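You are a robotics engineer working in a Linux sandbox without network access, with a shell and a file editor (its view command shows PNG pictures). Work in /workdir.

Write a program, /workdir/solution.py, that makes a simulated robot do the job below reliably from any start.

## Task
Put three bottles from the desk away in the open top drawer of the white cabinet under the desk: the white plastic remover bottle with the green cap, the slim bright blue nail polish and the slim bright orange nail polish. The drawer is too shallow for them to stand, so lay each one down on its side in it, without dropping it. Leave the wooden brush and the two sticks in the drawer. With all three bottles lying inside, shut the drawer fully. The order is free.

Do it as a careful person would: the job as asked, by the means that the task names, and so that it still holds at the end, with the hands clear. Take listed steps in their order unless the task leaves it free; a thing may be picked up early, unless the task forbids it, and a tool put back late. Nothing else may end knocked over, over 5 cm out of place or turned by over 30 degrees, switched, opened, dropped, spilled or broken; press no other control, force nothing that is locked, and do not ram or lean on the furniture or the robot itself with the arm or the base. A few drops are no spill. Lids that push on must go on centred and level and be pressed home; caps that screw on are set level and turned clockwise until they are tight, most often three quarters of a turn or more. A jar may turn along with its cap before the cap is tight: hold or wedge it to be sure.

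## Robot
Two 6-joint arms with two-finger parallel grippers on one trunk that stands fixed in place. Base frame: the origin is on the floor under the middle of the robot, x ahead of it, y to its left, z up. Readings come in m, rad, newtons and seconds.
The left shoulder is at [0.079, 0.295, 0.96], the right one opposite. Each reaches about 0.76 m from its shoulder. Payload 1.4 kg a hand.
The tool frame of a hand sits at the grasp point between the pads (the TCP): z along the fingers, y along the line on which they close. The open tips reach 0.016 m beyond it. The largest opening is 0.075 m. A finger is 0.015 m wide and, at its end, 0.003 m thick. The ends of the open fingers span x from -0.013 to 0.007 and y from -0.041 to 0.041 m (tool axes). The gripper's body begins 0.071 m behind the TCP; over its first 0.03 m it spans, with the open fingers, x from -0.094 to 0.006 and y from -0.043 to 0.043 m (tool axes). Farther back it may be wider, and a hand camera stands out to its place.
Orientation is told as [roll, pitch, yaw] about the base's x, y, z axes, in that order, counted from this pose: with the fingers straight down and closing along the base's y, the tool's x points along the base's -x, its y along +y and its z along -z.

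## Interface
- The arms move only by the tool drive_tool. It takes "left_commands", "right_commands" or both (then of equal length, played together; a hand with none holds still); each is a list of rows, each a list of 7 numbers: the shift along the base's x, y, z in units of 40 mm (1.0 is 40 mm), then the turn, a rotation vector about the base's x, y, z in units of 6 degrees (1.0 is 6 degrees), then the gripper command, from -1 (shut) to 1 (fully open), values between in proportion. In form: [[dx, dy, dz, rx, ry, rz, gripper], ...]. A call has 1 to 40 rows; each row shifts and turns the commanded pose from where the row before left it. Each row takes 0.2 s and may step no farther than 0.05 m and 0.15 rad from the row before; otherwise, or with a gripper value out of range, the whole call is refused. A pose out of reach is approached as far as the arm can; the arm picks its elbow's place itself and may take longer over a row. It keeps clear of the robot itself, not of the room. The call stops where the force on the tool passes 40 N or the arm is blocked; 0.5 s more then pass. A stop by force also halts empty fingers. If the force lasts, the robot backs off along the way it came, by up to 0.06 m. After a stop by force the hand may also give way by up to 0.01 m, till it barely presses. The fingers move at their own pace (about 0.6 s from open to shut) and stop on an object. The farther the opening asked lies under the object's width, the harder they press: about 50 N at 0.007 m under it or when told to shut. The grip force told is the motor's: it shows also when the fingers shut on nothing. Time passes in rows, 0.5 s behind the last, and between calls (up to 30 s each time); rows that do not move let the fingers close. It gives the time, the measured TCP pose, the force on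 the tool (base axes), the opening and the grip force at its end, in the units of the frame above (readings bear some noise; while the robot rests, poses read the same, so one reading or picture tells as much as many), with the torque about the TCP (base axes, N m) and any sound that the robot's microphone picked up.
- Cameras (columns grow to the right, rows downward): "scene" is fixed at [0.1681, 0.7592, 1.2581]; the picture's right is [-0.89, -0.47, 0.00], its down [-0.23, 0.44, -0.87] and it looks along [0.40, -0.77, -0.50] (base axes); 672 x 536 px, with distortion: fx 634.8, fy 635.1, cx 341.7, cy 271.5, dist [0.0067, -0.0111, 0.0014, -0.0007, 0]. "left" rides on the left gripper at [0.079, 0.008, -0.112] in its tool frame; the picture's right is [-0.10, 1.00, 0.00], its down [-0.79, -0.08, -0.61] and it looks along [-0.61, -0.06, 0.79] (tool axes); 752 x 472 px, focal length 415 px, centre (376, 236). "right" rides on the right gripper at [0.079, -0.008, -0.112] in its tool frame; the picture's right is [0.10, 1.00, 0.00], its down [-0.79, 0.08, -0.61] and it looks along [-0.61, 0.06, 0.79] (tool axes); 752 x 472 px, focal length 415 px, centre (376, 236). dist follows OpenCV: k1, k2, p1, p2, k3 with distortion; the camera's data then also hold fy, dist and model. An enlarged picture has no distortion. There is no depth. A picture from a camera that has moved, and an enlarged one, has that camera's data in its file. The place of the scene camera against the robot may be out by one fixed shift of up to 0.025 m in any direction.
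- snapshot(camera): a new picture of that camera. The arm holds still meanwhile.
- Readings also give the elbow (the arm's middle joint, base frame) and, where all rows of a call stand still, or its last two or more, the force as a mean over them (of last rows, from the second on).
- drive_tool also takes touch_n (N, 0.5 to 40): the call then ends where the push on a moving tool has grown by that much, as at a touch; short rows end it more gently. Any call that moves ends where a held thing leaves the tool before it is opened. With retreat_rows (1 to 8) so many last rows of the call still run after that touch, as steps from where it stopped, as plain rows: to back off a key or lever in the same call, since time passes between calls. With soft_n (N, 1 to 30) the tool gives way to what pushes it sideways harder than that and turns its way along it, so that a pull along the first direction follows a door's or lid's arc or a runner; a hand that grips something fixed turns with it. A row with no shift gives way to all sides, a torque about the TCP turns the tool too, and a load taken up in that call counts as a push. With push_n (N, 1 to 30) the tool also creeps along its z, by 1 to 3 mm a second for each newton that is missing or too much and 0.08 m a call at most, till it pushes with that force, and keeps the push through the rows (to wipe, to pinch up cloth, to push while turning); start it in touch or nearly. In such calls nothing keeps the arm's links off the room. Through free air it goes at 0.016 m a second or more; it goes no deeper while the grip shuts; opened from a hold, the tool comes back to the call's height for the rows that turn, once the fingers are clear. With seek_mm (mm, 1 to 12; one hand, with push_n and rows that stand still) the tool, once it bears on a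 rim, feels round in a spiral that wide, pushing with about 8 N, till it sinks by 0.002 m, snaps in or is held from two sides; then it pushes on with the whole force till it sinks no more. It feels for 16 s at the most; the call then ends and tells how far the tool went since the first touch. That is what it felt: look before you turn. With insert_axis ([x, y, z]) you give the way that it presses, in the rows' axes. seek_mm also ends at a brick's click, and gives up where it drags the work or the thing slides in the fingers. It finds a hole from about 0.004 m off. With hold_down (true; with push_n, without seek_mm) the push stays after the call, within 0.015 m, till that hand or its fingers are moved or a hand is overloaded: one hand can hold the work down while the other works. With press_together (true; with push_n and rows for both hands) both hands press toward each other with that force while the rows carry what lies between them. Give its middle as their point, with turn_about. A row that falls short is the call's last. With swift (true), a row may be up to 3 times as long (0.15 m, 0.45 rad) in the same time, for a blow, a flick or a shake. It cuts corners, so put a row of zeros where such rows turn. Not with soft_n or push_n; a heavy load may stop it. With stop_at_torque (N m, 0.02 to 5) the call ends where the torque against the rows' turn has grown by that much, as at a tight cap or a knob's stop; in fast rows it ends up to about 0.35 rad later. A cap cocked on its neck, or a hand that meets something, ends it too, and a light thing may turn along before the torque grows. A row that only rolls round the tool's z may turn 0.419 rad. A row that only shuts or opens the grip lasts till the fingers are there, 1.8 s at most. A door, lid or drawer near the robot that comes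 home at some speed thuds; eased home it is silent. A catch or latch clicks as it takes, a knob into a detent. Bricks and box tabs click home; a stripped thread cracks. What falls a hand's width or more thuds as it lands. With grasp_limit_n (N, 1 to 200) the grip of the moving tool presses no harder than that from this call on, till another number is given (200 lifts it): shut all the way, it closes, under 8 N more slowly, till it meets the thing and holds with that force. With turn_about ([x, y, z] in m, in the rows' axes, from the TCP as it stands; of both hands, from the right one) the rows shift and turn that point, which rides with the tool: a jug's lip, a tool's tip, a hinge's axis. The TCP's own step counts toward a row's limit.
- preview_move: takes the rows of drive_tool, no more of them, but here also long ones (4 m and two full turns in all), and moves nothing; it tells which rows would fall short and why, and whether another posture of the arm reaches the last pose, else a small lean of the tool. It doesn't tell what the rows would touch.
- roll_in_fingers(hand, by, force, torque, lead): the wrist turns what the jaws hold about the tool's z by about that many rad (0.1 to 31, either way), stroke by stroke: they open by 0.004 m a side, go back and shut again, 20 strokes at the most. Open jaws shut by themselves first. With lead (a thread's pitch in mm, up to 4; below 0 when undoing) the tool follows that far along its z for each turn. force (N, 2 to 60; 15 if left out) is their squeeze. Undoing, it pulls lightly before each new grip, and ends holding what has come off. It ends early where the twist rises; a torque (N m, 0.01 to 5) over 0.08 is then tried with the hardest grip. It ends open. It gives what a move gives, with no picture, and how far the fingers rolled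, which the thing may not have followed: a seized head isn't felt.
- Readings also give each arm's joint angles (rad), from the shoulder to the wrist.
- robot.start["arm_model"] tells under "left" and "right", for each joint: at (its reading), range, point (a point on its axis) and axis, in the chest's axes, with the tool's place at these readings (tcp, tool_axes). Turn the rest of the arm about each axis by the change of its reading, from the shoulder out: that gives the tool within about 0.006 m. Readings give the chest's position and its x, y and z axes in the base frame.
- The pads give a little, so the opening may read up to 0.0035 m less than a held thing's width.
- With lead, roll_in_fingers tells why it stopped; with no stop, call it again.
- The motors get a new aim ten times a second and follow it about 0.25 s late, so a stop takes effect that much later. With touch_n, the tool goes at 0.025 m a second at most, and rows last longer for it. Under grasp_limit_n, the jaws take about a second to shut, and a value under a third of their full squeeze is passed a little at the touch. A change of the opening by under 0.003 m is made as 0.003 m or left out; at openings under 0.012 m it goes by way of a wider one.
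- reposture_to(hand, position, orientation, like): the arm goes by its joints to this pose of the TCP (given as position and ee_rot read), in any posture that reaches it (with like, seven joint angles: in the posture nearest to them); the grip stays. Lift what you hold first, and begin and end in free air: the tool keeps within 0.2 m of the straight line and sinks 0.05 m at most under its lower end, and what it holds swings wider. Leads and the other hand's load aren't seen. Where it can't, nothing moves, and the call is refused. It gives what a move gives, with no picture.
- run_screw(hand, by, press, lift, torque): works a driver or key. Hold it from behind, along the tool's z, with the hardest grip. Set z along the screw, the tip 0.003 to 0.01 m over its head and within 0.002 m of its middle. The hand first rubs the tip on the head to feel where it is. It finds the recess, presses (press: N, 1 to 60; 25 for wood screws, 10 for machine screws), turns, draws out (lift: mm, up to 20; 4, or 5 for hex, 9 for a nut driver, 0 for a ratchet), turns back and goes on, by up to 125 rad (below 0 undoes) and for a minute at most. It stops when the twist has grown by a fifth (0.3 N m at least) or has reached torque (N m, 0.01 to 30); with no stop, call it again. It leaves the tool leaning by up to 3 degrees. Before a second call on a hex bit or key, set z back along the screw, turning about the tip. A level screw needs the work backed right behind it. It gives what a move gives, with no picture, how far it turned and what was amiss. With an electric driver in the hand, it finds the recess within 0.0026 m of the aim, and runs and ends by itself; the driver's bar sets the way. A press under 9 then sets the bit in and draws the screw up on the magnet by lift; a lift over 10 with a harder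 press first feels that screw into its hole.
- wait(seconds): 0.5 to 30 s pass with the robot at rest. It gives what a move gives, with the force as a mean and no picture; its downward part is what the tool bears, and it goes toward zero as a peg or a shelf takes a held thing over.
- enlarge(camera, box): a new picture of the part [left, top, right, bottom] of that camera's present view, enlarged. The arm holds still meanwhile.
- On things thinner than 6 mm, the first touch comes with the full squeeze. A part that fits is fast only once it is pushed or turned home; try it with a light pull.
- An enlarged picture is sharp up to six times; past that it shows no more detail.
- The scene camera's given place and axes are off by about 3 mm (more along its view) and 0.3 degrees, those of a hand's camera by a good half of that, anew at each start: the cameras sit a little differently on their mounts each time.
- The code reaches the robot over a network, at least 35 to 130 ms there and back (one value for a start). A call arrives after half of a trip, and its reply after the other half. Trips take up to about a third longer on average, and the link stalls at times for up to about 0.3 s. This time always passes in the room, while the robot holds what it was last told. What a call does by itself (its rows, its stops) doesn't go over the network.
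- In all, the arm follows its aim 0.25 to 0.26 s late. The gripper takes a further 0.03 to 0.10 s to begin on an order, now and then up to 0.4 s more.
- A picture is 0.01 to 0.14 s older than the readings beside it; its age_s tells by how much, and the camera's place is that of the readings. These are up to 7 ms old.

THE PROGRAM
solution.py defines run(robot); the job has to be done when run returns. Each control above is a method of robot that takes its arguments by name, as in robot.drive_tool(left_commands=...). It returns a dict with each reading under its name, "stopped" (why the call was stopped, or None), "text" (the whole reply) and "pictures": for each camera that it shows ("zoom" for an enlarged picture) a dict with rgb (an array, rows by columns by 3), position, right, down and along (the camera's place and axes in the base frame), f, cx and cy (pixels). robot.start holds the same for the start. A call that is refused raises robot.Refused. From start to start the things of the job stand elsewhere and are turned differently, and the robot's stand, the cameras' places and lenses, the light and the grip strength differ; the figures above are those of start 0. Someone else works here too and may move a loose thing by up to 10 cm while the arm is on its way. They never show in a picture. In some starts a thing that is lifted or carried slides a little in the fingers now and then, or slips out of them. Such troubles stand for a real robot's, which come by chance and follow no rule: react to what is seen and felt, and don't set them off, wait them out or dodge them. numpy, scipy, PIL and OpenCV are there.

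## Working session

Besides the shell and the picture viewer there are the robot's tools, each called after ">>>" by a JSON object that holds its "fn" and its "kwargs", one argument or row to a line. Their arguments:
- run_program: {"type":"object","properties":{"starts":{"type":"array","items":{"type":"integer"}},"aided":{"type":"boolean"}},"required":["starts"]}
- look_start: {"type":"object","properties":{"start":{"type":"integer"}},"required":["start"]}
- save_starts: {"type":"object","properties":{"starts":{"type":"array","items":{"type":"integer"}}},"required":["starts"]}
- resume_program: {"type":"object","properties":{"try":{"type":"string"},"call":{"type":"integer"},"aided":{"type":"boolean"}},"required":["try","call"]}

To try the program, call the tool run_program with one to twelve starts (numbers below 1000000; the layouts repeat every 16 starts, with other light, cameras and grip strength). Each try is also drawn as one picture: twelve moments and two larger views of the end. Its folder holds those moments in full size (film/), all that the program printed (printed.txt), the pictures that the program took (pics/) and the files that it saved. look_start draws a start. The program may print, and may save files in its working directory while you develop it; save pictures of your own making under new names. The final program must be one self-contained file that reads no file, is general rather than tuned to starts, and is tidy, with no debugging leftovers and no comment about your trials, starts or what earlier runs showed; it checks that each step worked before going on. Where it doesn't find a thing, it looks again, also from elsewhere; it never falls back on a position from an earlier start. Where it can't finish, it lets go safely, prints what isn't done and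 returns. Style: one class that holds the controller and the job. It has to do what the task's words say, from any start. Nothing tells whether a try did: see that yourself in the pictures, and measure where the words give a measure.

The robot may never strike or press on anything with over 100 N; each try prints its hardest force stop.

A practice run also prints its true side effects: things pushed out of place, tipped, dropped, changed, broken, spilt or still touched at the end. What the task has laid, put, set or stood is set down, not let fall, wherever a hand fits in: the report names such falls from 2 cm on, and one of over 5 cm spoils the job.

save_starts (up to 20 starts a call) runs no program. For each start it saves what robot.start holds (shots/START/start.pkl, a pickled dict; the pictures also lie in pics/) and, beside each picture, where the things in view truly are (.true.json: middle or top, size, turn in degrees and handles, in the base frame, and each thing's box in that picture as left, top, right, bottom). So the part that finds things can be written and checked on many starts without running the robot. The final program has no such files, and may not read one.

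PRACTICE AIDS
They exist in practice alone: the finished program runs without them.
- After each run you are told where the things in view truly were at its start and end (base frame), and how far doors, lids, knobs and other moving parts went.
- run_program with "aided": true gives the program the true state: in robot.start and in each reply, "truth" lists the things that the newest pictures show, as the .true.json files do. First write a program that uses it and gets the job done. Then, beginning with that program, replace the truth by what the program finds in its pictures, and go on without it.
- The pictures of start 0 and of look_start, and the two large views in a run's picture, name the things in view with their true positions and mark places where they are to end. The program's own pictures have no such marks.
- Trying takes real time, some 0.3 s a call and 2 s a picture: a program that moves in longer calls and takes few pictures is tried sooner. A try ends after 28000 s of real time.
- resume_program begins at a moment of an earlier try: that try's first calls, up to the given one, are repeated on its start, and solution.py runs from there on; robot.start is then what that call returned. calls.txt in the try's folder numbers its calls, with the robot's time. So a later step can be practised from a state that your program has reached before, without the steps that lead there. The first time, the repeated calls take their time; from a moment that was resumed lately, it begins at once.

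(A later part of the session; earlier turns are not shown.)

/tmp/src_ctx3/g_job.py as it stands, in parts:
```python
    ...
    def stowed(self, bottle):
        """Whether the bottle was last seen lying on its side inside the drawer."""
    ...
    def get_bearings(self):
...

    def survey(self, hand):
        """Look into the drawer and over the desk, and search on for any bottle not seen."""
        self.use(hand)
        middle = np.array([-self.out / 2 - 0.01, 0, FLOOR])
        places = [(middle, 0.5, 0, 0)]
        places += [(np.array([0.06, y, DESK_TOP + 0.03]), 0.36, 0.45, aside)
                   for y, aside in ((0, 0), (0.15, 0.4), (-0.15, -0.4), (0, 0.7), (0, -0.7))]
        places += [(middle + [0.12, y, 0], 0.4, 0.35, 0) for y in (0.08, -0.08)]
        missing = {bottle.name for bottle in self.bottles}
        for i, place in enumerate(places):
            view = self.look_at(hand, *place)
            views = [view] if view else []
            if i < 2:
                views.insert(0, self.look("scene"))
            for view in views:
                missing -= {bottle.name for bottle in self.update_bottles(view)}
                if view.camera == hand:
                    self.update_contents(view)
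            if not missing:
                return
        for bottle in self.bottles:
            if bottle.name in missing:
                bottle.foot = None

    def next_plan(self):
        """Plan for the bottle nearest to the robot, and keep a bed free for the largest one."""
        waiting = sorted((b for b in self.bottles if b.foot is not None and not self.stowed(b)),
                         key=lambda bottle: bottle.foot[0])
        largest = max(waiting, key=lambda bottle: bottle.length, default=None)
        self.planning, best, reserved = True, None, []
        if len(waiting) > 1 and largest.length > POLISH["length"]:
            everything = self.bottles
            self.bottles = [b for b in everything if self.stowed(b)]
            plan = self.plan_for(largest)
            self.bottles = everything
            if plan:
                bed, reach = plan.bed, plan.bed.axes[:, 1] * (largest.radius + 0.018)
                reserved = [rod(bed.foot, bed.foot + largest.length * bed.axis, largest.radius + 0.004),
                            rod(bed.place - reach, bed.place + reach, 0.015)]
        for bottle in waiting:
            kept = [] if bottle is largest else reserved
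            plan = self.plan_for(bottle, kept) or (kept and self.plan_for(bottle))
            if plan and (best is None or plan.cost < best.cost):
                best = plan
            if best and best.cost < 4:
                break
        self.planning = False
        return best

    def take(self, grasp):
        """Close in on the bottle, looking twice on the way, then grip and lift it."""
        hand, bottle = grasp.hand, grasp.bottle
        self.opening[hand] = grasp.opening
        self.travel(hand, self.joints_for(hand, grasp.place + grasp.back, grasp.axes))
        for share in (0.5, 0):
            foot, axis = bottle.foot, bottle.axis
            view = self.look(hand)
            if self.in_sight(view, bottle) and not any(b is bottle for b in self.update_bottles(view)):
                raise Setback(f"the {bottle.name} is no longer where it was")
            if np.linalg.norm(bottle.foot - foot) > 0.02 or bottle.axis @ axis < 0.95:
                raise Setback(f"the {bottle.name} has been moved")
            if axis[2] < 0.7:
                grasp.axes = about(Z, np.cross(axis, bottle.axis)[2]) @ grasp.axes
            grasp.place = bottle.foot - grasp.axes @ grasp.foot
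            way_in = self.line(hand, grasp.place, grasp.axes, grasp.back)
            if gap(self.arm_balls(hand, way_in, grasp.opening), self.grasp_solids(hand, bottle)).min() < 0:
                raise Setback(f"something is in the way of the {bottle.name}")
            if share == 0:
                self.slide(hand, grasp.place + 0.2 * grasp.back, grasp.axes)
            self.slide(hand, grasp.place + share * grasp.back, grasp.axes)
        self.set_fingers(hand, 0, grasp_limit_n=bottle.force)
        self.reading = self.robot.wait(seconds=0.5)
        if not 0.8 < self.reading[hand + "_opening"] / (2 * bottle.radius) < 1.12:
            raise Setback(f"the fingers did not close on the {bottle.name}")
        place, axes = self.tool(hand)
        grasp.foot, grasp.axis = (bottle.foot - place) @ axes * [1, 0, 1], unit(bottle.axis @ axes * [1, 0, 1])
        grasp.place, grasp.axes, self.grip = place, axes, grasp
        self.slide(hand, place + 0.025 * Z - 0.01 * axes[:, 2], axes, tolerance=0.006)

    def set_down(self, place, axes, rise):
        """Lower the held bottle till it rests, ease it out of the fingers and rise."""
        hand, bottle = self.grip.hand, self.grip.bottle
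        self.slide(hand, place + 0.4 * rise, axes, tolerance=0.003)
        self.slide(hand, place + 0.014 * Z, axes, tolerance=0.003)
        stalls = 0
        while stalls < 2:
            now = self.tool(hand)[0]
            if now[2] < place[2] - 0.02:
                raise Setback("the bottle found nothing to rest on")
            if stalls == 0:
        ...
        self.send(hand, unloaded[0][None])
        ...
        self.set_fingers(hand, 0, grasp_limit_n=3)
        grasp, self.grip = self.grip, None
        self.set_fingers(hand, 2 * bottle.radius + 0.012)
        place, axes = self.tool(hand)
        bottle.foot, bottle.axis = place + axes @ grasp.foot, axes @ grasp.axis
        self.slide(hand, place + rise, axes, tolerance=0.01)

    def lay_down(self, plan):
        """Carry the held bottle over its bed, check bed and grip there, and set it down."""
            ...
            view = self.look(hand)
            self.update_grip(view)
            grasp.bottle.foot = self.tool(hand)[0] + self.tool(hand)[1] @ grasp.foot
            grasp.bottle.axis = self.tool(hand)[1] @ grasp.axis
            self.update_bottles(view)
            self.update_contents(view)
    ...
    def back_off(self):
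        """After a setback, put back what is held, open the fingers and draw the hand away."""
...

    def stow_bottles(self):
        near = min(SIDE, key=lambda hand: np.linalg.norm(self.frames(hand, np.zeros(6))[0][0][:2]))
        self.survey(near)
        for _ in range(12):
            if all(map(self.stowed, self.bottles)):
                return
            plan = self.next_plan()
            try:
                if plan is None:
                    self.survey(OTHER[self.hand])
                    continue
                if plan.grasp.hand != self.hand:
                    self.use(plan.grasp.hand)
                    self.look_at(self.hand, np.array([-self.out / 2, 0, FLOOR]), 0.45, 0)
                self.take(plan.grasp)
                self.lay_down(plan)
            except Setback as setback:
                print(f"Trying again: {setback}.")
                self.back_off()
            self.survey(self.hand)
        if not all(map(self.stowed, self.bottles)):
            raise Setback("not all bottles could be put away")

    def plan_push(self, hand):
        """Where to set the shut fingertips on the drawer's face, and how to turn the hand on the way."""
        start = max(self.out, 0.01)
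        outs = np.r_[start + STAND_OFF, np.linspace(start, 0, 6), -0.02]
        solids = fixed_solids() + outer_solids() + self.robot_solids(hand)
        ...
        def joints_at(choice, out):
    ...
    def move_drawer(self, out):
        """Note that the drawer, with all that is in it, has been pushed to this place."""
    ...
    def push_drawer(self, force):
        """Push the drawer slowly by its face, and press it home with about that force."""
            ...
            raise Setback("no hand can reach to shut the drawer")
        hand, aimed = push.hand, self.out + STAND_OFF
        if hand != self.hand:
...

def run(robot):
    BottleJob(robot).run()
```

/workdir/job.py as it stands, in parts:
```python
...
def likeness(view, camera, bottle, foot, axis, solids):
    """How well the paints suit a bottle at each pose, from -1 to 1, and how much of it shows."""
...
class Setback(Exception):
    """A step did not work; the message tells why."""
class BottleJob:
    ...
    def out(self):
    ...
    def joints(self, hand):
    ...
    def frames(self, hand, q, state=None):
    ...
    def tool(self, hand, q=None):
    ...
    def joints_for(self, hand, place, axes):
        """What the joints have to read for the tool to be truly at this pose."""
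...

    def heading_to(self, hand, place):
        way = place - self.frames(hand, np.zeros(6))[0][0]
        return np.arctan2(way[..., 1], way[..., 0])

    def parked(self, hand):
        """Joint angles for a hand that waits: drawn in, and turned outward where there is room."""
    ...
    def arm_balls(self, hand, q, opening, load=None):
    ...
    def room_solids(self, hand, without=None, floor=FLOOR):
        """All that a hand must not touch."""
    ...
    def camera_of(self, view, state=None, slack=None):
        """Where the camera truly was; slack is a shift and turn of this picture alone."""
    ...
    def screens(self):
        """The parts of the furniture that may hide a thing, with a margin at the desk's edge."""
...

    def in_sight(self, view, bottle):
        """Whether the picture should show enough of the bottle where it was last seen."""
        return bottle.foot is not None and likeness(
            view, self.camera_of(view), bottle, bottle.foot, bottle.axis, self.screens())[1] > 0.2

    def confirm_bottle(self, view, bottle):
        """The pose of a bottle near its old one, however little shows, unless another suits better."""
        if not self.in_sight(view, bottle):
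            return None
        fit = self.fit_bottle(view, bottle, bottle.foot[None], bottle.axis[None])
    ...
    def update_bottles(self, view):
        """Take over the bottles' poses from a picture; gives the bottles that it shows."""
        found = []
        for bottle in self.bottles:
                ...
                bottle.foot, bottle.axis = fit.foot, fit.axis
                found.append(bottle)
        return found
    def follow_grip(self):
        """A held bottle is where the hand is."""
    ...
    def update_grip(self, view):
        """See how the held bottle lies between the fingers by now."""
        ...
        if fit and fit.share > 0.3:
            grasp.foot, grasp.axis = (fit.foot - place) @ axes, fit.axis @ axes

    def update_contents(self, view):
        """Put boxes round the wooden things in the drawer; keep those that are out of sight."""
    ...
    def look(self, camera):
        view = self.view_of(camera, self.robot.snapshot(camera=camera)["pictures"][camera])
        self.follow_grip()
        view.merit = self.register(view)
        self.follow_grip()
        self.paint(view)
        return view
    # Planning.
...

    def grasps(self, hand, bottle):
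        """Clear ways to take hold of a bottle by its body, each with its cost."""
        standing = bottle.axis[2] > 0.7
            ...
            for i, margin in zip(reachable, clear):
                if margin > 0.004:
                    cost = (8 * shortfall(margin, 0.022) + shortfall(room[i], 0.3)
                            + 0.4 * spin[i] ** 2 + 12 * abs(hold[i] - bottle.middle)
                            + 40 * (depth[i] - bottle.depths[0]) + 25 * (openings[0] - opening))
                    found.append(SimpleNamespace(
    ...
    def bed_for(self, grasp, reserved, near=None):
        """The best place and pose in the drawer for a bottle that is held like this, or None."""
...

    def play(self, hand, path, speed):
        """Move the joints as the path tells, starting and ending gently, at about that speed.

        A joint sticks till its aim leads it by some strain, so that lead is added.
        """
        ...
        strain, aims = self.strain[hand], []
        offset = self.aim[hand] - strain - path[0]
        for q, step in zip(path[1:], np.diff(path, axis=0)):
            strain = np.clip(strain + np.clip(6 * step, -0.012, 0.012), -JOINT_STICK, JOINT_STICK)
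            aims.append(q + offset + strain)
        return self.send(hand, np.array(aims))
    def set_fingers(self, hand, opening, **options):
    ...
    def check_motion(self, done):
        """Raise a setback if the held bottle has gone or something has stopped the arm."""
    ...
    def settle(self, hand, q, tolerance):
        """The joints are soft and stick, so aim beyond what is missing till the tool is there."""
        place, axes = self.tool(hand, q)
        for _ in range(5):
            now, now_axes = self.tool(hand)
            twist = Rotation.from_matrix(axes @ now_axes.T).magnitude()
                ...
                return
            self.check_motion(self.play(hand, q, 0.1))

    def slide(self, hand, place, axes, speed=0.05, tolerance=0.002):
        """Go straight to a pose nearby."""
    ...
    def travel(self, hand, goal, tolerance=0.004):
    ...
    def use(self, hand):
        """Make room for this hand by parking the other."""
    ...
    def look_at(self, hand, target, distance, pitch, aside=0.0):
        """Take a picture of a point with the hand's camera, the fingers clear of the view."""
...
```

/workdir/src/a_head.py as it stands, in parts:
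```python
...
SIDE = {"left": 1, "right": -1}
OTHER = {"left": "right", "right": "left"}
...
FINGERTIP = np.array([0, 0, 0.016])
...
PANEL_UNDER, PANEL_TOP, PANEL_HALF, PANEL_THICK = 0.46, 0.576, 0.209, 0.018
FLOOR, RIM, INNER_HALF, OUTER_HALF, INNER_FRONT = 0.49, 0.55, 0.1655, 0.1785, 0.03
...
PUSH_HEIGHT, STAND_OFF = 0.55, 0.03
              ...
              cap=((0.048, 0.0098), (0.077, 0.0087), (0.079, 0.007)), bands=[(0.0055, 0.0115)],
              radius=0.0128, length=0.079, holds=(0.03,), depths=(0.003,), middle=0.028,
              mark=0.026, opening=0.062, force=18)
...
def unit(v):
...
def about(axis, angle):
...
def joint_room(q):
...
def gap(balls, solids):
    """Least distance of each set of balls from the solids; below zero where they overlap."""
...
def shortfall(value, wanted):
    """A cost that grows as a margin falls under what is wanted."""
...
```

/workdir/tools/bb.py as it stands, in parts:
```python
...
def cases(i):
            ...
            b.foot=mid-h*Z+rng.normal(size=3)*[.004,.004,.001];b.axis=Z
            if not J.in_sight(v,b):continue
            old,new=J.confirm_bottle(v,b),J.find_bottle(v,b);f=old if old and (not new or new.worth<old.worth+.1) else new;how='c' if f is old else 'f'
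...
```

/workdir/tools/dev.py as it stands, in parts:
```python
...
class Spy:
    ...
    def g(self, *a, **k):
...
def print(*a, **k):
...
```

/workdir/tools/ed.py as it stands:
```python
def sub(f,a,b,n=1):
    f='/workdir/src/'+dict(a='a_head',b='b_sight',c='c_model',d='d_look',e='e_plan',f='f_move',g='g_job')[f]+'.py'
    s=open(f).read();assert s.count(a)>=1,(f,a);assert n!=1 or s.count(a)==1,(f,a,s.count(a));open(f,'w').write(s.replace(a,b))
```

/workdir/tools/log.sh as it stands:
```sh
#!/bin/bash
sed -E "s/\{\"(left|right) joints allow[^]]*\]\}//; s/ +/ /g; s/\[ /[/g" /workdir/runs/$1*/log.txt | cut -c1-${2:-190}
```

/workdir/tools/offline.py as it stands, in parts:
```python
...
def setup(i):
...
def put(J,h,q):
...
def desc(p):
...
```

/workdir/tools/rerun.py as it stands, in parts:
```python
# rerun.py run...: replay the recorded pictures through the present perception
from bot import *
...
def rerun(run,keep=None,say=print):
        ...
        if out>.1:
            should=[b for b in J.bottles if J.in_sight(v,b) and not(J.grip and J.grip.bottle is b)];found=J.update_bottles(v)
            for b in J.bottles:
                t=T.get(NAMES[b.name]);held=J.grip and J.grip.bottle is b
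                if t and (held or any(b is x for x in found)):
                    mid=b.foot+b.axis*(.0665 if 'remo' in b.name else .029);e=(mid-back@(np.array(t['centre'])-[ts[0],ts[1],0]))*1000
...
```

```bash
cd /workdir/tools; cat offline.py; tools=1; /workdir/tools/log.sh 012_start29 170 | grep -E "PLAN|PRINT|route left.* q \[[^]]*\]" | sed -n '/PLAN.*blue/,$p' | grep -A1 -E "PLAN" | cut -c1-150 | head -12
```

```text
import sys,time;sys.path.insert(0,'/workdir/tools');sys.path.insert(0,'/workdir')
from common import load
from job import *
import job
np.set_printoptions(precision=3,suppress=True,linewidth=200)
NAMES={'orange nail polish':'tangerine nail polish','blue nail polish':'cobalt nail polish','remover bottle':'polish remover bottle'}
def contents(out=0.3):
    b=block((-.022,-.049,0),(.022,.049,.036));b.centre=np.array([.133-out,.08,.507]);b.axes=about(Z,np.radians(10))
    S=[b]
    for u,a in((.128,6),(.163,12)):
        d=about(Z,np.radians(a))@Y*.055;c=np.array([u-out,-.07,.492]);k=block((0,0,0),(.007,.107,.012));k.centre=c+.004*Z;k.axes=about(Z,np.radians(a));S.append(k)
    return S
def setup(i):
    s,T,A=load(i);J=BottleJob(SimpleNamespace(start=dict(s)));dr=A['top pedestal drawer'];a=-unit(np.array(dr['axis']))
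    o=np.array(dr['handles'][0])+.338*a;J.state[:4]=o[0],o[1],np.arctan2(a[1],a[0]),.3
    for b in J.bottles:
        c=np.array(A[NAMES[b.name]]['centre']);c[2]=.74;b.foot=J.from_base(c,np.eye(3))[0];b.axis=Z
    J.contents=contents();return J
def put(J,h,q):
    p,R=chain(h,np.array(q,float))[-1];J.reading[h+'_position']=p;J.reading[h+'_ee_rot']=Rotation.from_matrix(R@TOOL_DOWN).as_euler('xyz')
    J.reading[h+'_joint angles']=[0,q[1],0,q[2],q[3],0,0]
def desc(p):
    if p is None:return 'NONE'
    g,b=p.grasp,p.bed
    return f"{g.bottle.name[0]}{g.hand[0].upper()} c{p.cost:4.1f} s{np.degrees(g.slant):.0f} gm{g.margin*1000:2.0f} ({b.choice[0]*1000:4.0f},{b.choice[1]*1000:4.0f},{(np.degrees(b.choice[2])+180)%360-180:4.0f}) m{b.margin*1000:2.0f}"
def playout(J):
    out=[]
    for h in SIDE:put(J,h,J.parked(h))
    for _ in range(3):
        p=J.next_plan();out.append(desc(p))
        if not p:break
        b=p.grasp.bottle;b.foot=p.bed.foot.copy();b.foot[2]=FLOOR+b.radius;b.axis=unit(p.bed.axis*[1,1,0]);J.hand=p.grasp.hand
    return out
if __name__=='__main__':
    for i in map(int,sys.argv[1:]):
        J=setup(i);t=time.time();print(f'{i:2d}',' | '.join(playout(J)),round(time.time()-t),flush=True)
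PLAN (1s) blue nail polish left cost 4.99 slant 80 foot [29. 0. 8.2] op 0.062 gm 17 | bed [-221.4 46. ] hd -85 tilt 19 lean -3 m 9 fall 8 place [-222.
 route left (0.7s) to [-23.7 -42.4 783. ] q [-31. 71. 76. -42. -30. -5.] clear [135. 134. 140. 128. 60. 52. 43. 36. 34.]
--
PLAN (1s) blue nail polish left cost 5.72 slant 80 foot [29. 0. 8.2] op 0.062 gm 16 | bed [-223.6 44.6] hd -89 tilt 19 lean -3 m 9 fall 9 place [-223.
 route left (0.7s) to [-22. -44.1 782.9] q [-31. 71. 75. -41. -30. -5.] clear [134. 138. 155. 123. 74. 60. 50. 38. 34.]
--
PLAN (2s) blue nail polish left cost 5.12 slant 75 foot [28.2 -0. 10.7] op 0.062 gm 17 | bed [-220.5 60.9] hd -85 tilt 17 lean -1 m 9 fall 8 place [-2
 route left (1.1s) to [-20.6 -29.5 789.4] q [-27. 66. 80. -37. -16. -3.] clear [136. 140. 160. 111. 65. 55. 51. 42. 39.]
--
PLAN (1s) blue nail polish left cost 5.38 slant 85 foot [29.6 0. 5.6] op 0.062 gm 14 | bed [-223.7 42.6] hd -92 tilt 17 lean -4 m 9 fall 8 place [-223
 route left (0.8s) to [-24.6 -42.4 776.5] q [-32. 74. 76. -52. -31. -2.] clear [132. 133. 154. 101. 57. 56. 47. 33. 29.]
--
```

```bash
cd /workdir/tools; python3 - <<'E'
from ed import sub
sub('a',"holds=(0.03,), depths=(0.003,),","holds=(0.03,), depths=(0.002, 0.008),")
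sub('e','''    def grasps(self, hand, bottle):
''','''    def grasps(self, hand, bottle, least_margin=0.004):
''')
sub('e',"if margin > 0.004:","if margin > least_margin:")
sub('e',"cost = (8 * shortfall(margin, 0.022) + shortfall(room[i], 0.3)","cost = (8 * shortfall(margin, 0.022) + 3 * shortfall(room[i], 0.35)")
sub('e',"+ 40 * (depth[i] - bottle.depths[0])","+ 60 * (depth[i] - bottle.depths[0])")
sub('f','''    def play(self, hand, path, speed):''','''    def play(self, hand, path, speed, lead=1.0):''')
sub('f',"A joint sticks till its aim leads it by some strain, so that lead is added.","A joint sticks till its aim leads it by some strain; that is added, times lead.")
sub('f','''        offset = self.aim[hand] - strain - path[0]
''','''        offset = self.aim[hand] - lead * strain - path[0]
''')
sub('f',"aims.append(q + offset + strain)","aims.append(q + offset + lead * strain)")
sub('f','''        for _ in range(5):
            now, now_axes''','''        for lead in (1, 1, 0.6, 0.4, 0.3, 0.2):
            now, now_axes''')
sub('f',"self.check_motion(self.play(hand, q, 0.1))","self.check_motion(self.play(hand, q, 0.1, lead))")
sub('d','''    def in_sight(self, view, bottle):
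        """Whether the picture should show enough of the bottle where it was last seen."""
        return bottle.foot is not None and likeness(
            view, self.camera_of(view), bottle, bottle.foot, bottle.axis, self.screens())[1] > 0.2
''','''    def in_sight(self, view, bottle):
        """How much of the bottle the picture should show where it was last seen, from 0 to 1."""
        if bottle.foot is None:
            return 0
        return likeness(view, self.camera_of(view), bottle, bottle.foot, bottle.axis, self.screens())[1]
''')
sub('d',"        if not self.in_sight(view, bottle):\n","        if self.in_sight(view, bottle) < 0.2:\n")
s=open('../src/g_job.py').read()
a=s.index('    def take(');b=s.index('    def set_down')
s=s[:a]+'''    def lookout(self, grasp):
        """Joint angles just short of a grasp, tipped down till the camera sees over the desk's edge."""
        tipped = max(grasp.slant - 1.08, 0) if grasp.bottle.axis[2] > 0.7 else 0
        turns = about(unit(np.cross(Z, -grasp.back)), np.linspace(0, tipped, 5))
        q = self.joints_for(grasp.hand, grasp.place + turns @ grasp.back, turns @ grasp.axes)
        clear = gap(self.arm_balls(grasp.hand, q, grasp.opening), self.room_solids(grasp.hand))
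        usable = (joint_room(q) > 0) & (clear > min(0.02, clear[0] - 0.002))
        return q[max(np.flatnonzero(usable), default=0)]

    def aim_again(self, grasp, leeway):
        """Look at the bottle, and give a grasp that suits it now and is much like this one."""
        hand, bottle = grasp.hand, grasp.bottle
        view = self.look(hand)
        expected = self.in_sight(view, bottle) > 0.4
        if bottle.name not in self.update_bottles(view) and expected:
            raise Setback(f"the {bottle.name} is no longer where it was")

        def change(new):
            twist = np.arccos(min((np.trace(new.axes @ grasp.axes.T) - 1) / 2, 1))
            return twist + 10 * np.linalg.norm(new.foot - grasp.foot) + 15 * abs(new.opening - grasp.opening)

        alike = [new for new in self.grasps(hand, bottle, least_margin=0.001)
                 if change(new) + 12 * np.linalg.norm(new.place - grasp.place) < leeway]
        if not alike:
            raise Setback(f"the {bottle.name} cannot be taken as planned")
        grasp = min(alike, key=lambda new: new.cost + 6 * change(new))
        self.opening[hand] = grasp.opening
        return grasp

    def take(self, grasp):
        """Close in on the bottle, looking three times on the way, then grip and lift it."""
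        hand, bottle = grasp.hand, grasp.bottle
        self.opening[hand] = grasp.opening
        self.travel(hand, self.lookout(grasp), 0.008)
        grasp = self.aim_again(grasp, 1.5)
        self.travel(hand, self.joints_for(hand, grasp.place + grasp.back, grasp.axes))
        for leeway, shares in ((0.45, [0.5]), (0.25, [0.2, 0])):
            grasp = self.aim_again(grasp, leeway)
            for share in shares:
                self.slide(hand, grasp.place + share * grasp.back, grasp.axes)
        self.set_fingers(hand, 0, grasp_limit_n=bottle.force)
        self.reading = self.robot.wait(seconds=0.5)
        if not 0.8 < self.reading[hand + "_opening"] / (2 * bottle.radius) < 1.12:
            raise Setback(f"the fingers did not close on the {bottle.name}")
        place, axes = self.tool(hand)
        grasp.foot = (bottle.foot - place) @ axes * [1, 0, 1]
        grasp.axis = unit(bottle.axis @ axes * [1, 0, 1])
        grasp.place, grasp.axes, self.grip = place, axes, grasp
        self.slide(hand, place + 0.025 * Z - 0.01 * axes[:, 2], axes, tolerance=0.006)

'''+s[b:]
a=s.index('    def stow_bottles');b=s.index('    def plan_push')
s=s[:a]+'''    def stow_bottles(self):
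        """Survey, plan and put one bottle away, round after round, till a survey shows all inside."""
        hand = min(SIDE, key=lambda hand: np.linalg.norm(self.shoulder(hand)[:2]))
        setbacks, troubled = 0, False
        for _ in range(16):
            try:
                if troubled:
                    self.back_off()
                self.survey(hand)
                if all(map(self.stowed, self.bottles)):
                    return
                plan = self.next_plan()
                hand = plan.grasp.hand if plan else OTHER[hand]
                if plan is None:
                    raise Setback("no bottle that is left can be seen and reached")
                self.change_to(hand)
                self.take(plan.grasp)
                self.lay_down(plan)
                setbacks, troubled = 0, False
            except Setback as setback:
                setbacks, troubled = setbacks + 1, True
                if setbacks == 7:
                    raise
                print(f"Trying again: {setback}.")
        raise Setback("the bottles do not stay put")

'''+s[b:]
a=s.index('        hand, aimed = push.hand');b=s.index('def run(robot)')
s=s[:a]+'''        hand = push.hand
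        self.change_to(hand)
        self.set_fingers(hand, 0, grasp_limit_n=20)
        self.travel(hand, push.joints_at(push.start)[0])
        self.look(hand)
        self.settle(hand, push.joints_at(self.out + STAND_OFF)[0], 0.004)

        def tip_out():
            place, axes = self.tool(hand)
            return -(place + axes @ FINGERTIP)[0]

        reached, idle = tip_out(), 0
        while idle < 0.06:
            stride = np.clip(reached / 3, 0.0025, 0.06)
            path = push.joints_at(np.linspace(reached, reached - stride, 5))
            done = self.play(hand, path[1:] + 0.7 * (self.joints(hand) - path[0]), 0.05)
            before, reached = reached, tip_out()
            idle = idle + stride if before - reached < 0.2 * stride else 0
            if "click" in str(self.reading.get("heard")):
                force = min(force, 10)
            resistance = -about(Z, self.state[2])[:, 0] @ self.reading[hand + "_ft_force"]
            if not done or resistance > (force if reached < 0.008 else 30):
                break
        self.move_drawer(np.clip(reached, 0, self.out))
        way_back = push.joints_at(np.linspace(reached, min(reached + 0.09, push.start + 0.02), 5))
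        way_back += np.linspace(1, 0, 5)[:, None] * (self.joints(hand) - way_back[0])
        self.check_motion(self.play(hand, way_back, 0.06))

    def shut_drawer(self):
        """Push, harder each time, till a picture shows the drawer's face flush with the cabinet."""
        for force in (18, 25, 30, 30):
            try:
                self.push_drawer(force)
            except Setback as setback:
                print(f"Trying again: {setback}.")
                self.back_off()
            for pitch in (0.3, 0):
                view = self.look_at(self.hand, np.array([-self.out, 0, PANEL_TOP]), 0.3, pitch)
                if view and view.merit and self.out < 0.003:
                    self.shut = True
                    return
        raise Setback("the drawer does not shut fully")

    def leave_off(self):
        """Set down whatever is still held, and take the hand away."""
        for _ in range(3):
            try:
                if self.grip or not self.shut:
                    self.back_off()
                self.travel(self.hand, self.parked(self.hand), 0.03)
                return
            except (Setback, self.robot.Refused) as setback:
                print(f"Could not take the hand away: {setback}.")

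    def run(self):
        try:
            self.get_bearings()
            self.stow_bottles()
            self.shut_drawer()
        except (Setback, self.robot.Refused) as setback:
            print(f"Giving up: {setback}.")
        if self.hand:
            self.leave_off()
        for bottle in self.bottles:
            if not self.stowed(bottle):
                print(f"Not done: the {bottle.name} is not known to lie in the drawer.")
        if not self.shut:
            print("Not done: the drawer is not shut.")


'''+s[b:]
open('../src/g_job.py','w').write(s)
sub('g','''            self.update_grip(view)
            grasp.bottle.foot = self.tool(hand)[0] + self.tool(hand)[1] @ grasp.foot
            grasp.bottle.axis = self.tool(hand)[1] @ grasp.axis
''','''            self.update_grip(view)
''')
sub('d','''            grasp.foot, grasp.axis = (fit.foot - place) @ axes, fit.axis @ axes
''','''            grasp.foot, grasp.axis = (fit.foot - place) @ axes, fit.axis @ axes
            self.follow_grip()
''')
sub('g','''        grasp, self.grip = self.grip, None
        self.set_fingers(hand, 2 * bottle.radius + 0.012)
        place, axes = self.tool(hand)
        bottle.foot, bottle.axis = place + axes @ grasp.foot, axes @ grasp.axis
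''','''        self.follow_grip()
        self.grip = None
        self.set_fingers(hand, 2 * bottle.radius + 0.012)
        place, axes = self.tool(hand)
''')
sub('g',"missing -= {bottle.name for bottle in self.update_bottles(view)}","missing -= self.update_bottles(view)")
sub('d','''gives the bottles that it shows."""
        found = []''','''gives the names of those it shows."""
        found = set()''')
sub('d',"found.append(bottle)","found.add(bottle.name)")
sub('c','''    def heading_to(self, hand, place):
        way = place - self.frames(hand, np.zeros(6))[0][0]
''','''    def shoulder(self, hand):
        return self.frames(hand, np.zeros(6))[0][0]

    def heading_to(self, hand, place):
        way = place - self.shoulder(hand)
''')
sub('c',"self.planning = False","self.planning = self.shut = False")
sub('g','''    def survey(self, hand):''','''    def change_to(self, hand):
        """Go on with this hand; one that has been waiting takes its bearings on the drawer first."""
        if hand != self.hand:
            self.use(hand)
            self.look_at(hand, np.array([-self.out / 2, 0, FLOOR]), 0.45, 0)

    def survey(self, hand):''')
s=open('rerun.py').read()
s=s.replace("if J.in_sight(v,b) and","if J.in_sight(v,b)>.4 and").replace("any(b is x for x in found)","(b.name in found)");open('rerun.py','w').write(s)
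s=open('bb.py').read().replace("if not J.in_sight(v,b):","if J.in_sight(v,b)<.2:");open('bb.py','w').write(s)
s=open('offline.py').read().replace("J.state[:4]=","J.spread=np.eye(34)*1e-6;J.state[:4]=").replace("gm{g.margin*1000:2.0f} ","gm{g.margin*1000:2.0f} r{g.room:.2f} ").replace("out.append(desc(p))","p and setattr(p.grasp,'room',joint_room(J.joints_for(p.grasp.hand,p.grasp.place,p.grasp.axes)));out.append(desc(p)+(p and f' L{np.degrees(np.arccos(-J.tool(p.grasp.hand,J.lookout(p.grasp))[1][2,2])):.0f}' or ''))");open('offline.py','w').write(s)
E
cd ..; tools/build.sh dev; cd tools; export OMP_NUM_THREADS=1 OPENBLAS_NUM_THREADS=1; (python3 offline.py 0 1 2 3 4 5 6 7 > /tmp/o1 2>&1 & python3 offline.py 8 9 10 11 12 13 14 15 > /tmp/o2 2>&1; wait); cat /tmp/o1 /tmp/o2 | sed -E 's/\([^)]*\)//g; s/ +/ /g'
```

```text
 0 oL c 1.2 s80 gm21 r0.37 m20 L62 | bL c 2.0 s80 gm19 r0.46 m19 L62 | rL c 1.0 s70 gm24 r0.72 m20 L62 16
 1 oR c 1.2 s90 gm23 r0.34 m19 L62 | bR c 1.8 s85 gm22 r0.48 m20 L62 | rL c 1.4 s70 gm23 r0.82 m19 L62 16
 2 rR c 1.6 s80 gm20 r0.67 m20 L62 | oR c 0.7 s80 gm21 r0.55 m20 L62 | bR c 2.0 s80 gm20 r0.54 m17 L62 16
 3 oR c 1.1 s80 gm21 r0.59 m20 L62 | bR c 1.4 s85 gm21 r0.52 m21 L62 | rL c 1.5 s70 gm25 r0.69 m18 L62 18
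 4 oL c 2.5 s90 gm23 r0.41 m19 L62 | bR c 2.6 s85 gm22 r0.43 m20 L62 | rL c 8.3 s75 gm18 r0.10 m 8 L62 5
 5 oR c 1.3 s75 gm20 r0.29 m20 L62 | rR c 0.8 s70 gm28 r0.50 m19 L62 | bR c 1.5 s75 gm20 r0.29 m22 L62 13
 6 oR c 1.1 s85 gm23 r0.50 m20 L62 | bR c 2.0 s75 gm20 r0.63 m14 L62 | rR c 8.2 s80 gm 6 r0.07 m19 L62 8
 7 oR c 1.4 s85 gm23 r0.50 m19 L62 | bL c 2.0 s80 gm19 r0.62 m16 L62 | rL c 1.1 s70 gm23 r0.74 m20 L62 14
 8 oR c 1.1 s80 gm21 r0.48 m19 L62 | bR c 1.5 s75 gm20 r0.59 m20 L62 | rL c 1.5 s70 gm23 r0.83 m18 L62 16
 9 oR c 1.2 s90 gm23 r0.34 m19 L62 | bR c 2.1 s85 gm22 r0.48 m19 L62 | rL c 7.3 s80 gm 6 r0.11 m20 L62 10
10 oR c 1.1 s75 gm20 r0.54 m19 L62 | bR c 1.6 s75 gm20 r0.63 m16 L62 | rR c 1.9 s75 gm18 r0.37 m19 L62 14
11 oR c 1.5 s85 gm23 r0.50 m20 L62 | bL c 2.1 s80 gm19 r0.62 m17 L62 | rL c 1.5 s70 gm23 r0.78 m21 L62 15
12 oL c 1.3 s80 gm21 r0.48 m19 L62 | bL c 1.9 s75 gm20 r0.59 m19 L62 | rL c 1.0 s70 gm25 r0.86 m19 L62 11
13 oR c 2.0 s85 gm23 r0.41 m18 L62 | bL c 2.6 s80 gm19 r0.41 m16 L62 | rL c 2.1 s75 gm20 r0.77 m18 L62 10
14 rR c 1.6 s80 gm51 r0.63 m19 L62 | oR c 0.7 s80 gm21 r0.55 m20 L62 | bR c 1.8 s70 gm19 r0.78 m15 L62 14
15 oR c 1.7 s85 gm23 r0.49 m18 L62 | bR c 2.2 s80 gm19 r0.44 m17 L62 | NONE 8
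```

```bash
cd /workdir/tools; export OMP_NUM_THREADS=1 OPENBLAS_NUM_THREADS=1; python3 - <<'E'
from offline import *
np.set_printoptions(precision=0)
for i in (4,6,9,15):
    J=setup(i);print(i,'furn',J.state[:2]*1000,round(np.degrees(J.state[2])),'shoulders',J.shoulder('left')[:2]*1000,J.shoulder('right')[:2]*1000,[b.foot[:2]*1000 for b in J.bottles])
    for h in SIDE:put(J,h,J.parked(h))
    r=J.bottles[2];J.bottles=[r];J.planning=True
    for h in SIDE:
        G=J.grasps(h,r);sl={}
        for g in G:sl.setdefault(g.slant,g)
        for s,g in sorted(sl.items()):
            b=J.bed_for(g,[]);print('  ',h,f'slant {np.degrees(s):.0f} c{g.cost:.1f} gm{g.margin*1000:.0f} room {joint_room(J.joints_for(h,g.place,g.axes)):.2f} foot',g.foot*1000,b and f'bed c{b.cost:.1f} m{b.margin*1000:.0f} fall{b.fall*1000:.0f} {b.choice[:2]*1000} {np.degrees(b.choice[2:])}')
E
```

```text
4 furn [680.  20.] 0 shoulders [-620.  280.] [-620. -320.] [array([ 0., 15.]), array([ 50., -50.]), array([110.,  72.])]
   left slant 75 c2.6 gm18 room 0.10 foot [81.  0. 28.] bed c5.8 m8 fall12 [-215.  -76.] [-290.   13.  -10.]
   left slant 80 c5.1 gm6 room 0.27 foot [83.  0. 21.] None
6 furn [630. -30.] 0 shoulders [-570.  330.] [-570. -270.] [array([ 0., 15.]), array([ 50., -50.]), array([143.,  11.])]
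   right slant 80 c6.8 gm6 room 0.07 foot [83. -0. 21.] bed c0.9 m19 fall1 [-58. -68.] [-243.    2.  -25.]
9 furn [630.  70.] 0 shoulders [-570.  230.] [-570. -370.] [array([ 0., 15.]), array([ 50., -50.]), array([171.,  38.])]
   left slant 80 c6.4 gm6 room 0.11 foot [83. -0. 21.] bed c0.6 m19 fall0 [-64.  41.] [240.   0.  22.]
15 furn [680.  20.] 0 shoulders [-620.  280.] [-620. -320.] [array([ 0., 15.]), array([ 50., -50.]), array([ 61., 104.])]
   left slant 55 c0.6 gm46 room 0.28 foot [46.  0. 39.] None
   left slant 60 c0.0 gm38 room 0.39 foot [53.  0. 28.] bed c6.1 m8 fall11 [-204.  -82.] [-295.   13.  -26.]
   left slant 65 c0.0 gm26 room 0.56 foot [55.  0. 24.] None
   left slant 70 c0.1 gm20 room 0.65 foot [57.  0. 19.] bed c6.9 m6 fall11 [-204.  -88.] [-302.   12.  -28.]
   left slant 75 c0.2 gm21 room 0.71 foot [76.  0. 18.] bed c6.4 m5 fall3 [-209.  -78.] [-288.    1.  -16.]
   left slant 80 c0.9 gm21 room 0.71 foot [83. -0. 21.] None
   left slant 85 c3.3 gm10 room 0.64 foot [84. -0. 13.] bed c4.6 m12 fall13 [-69.  59.] [248.  15.  29.]
```

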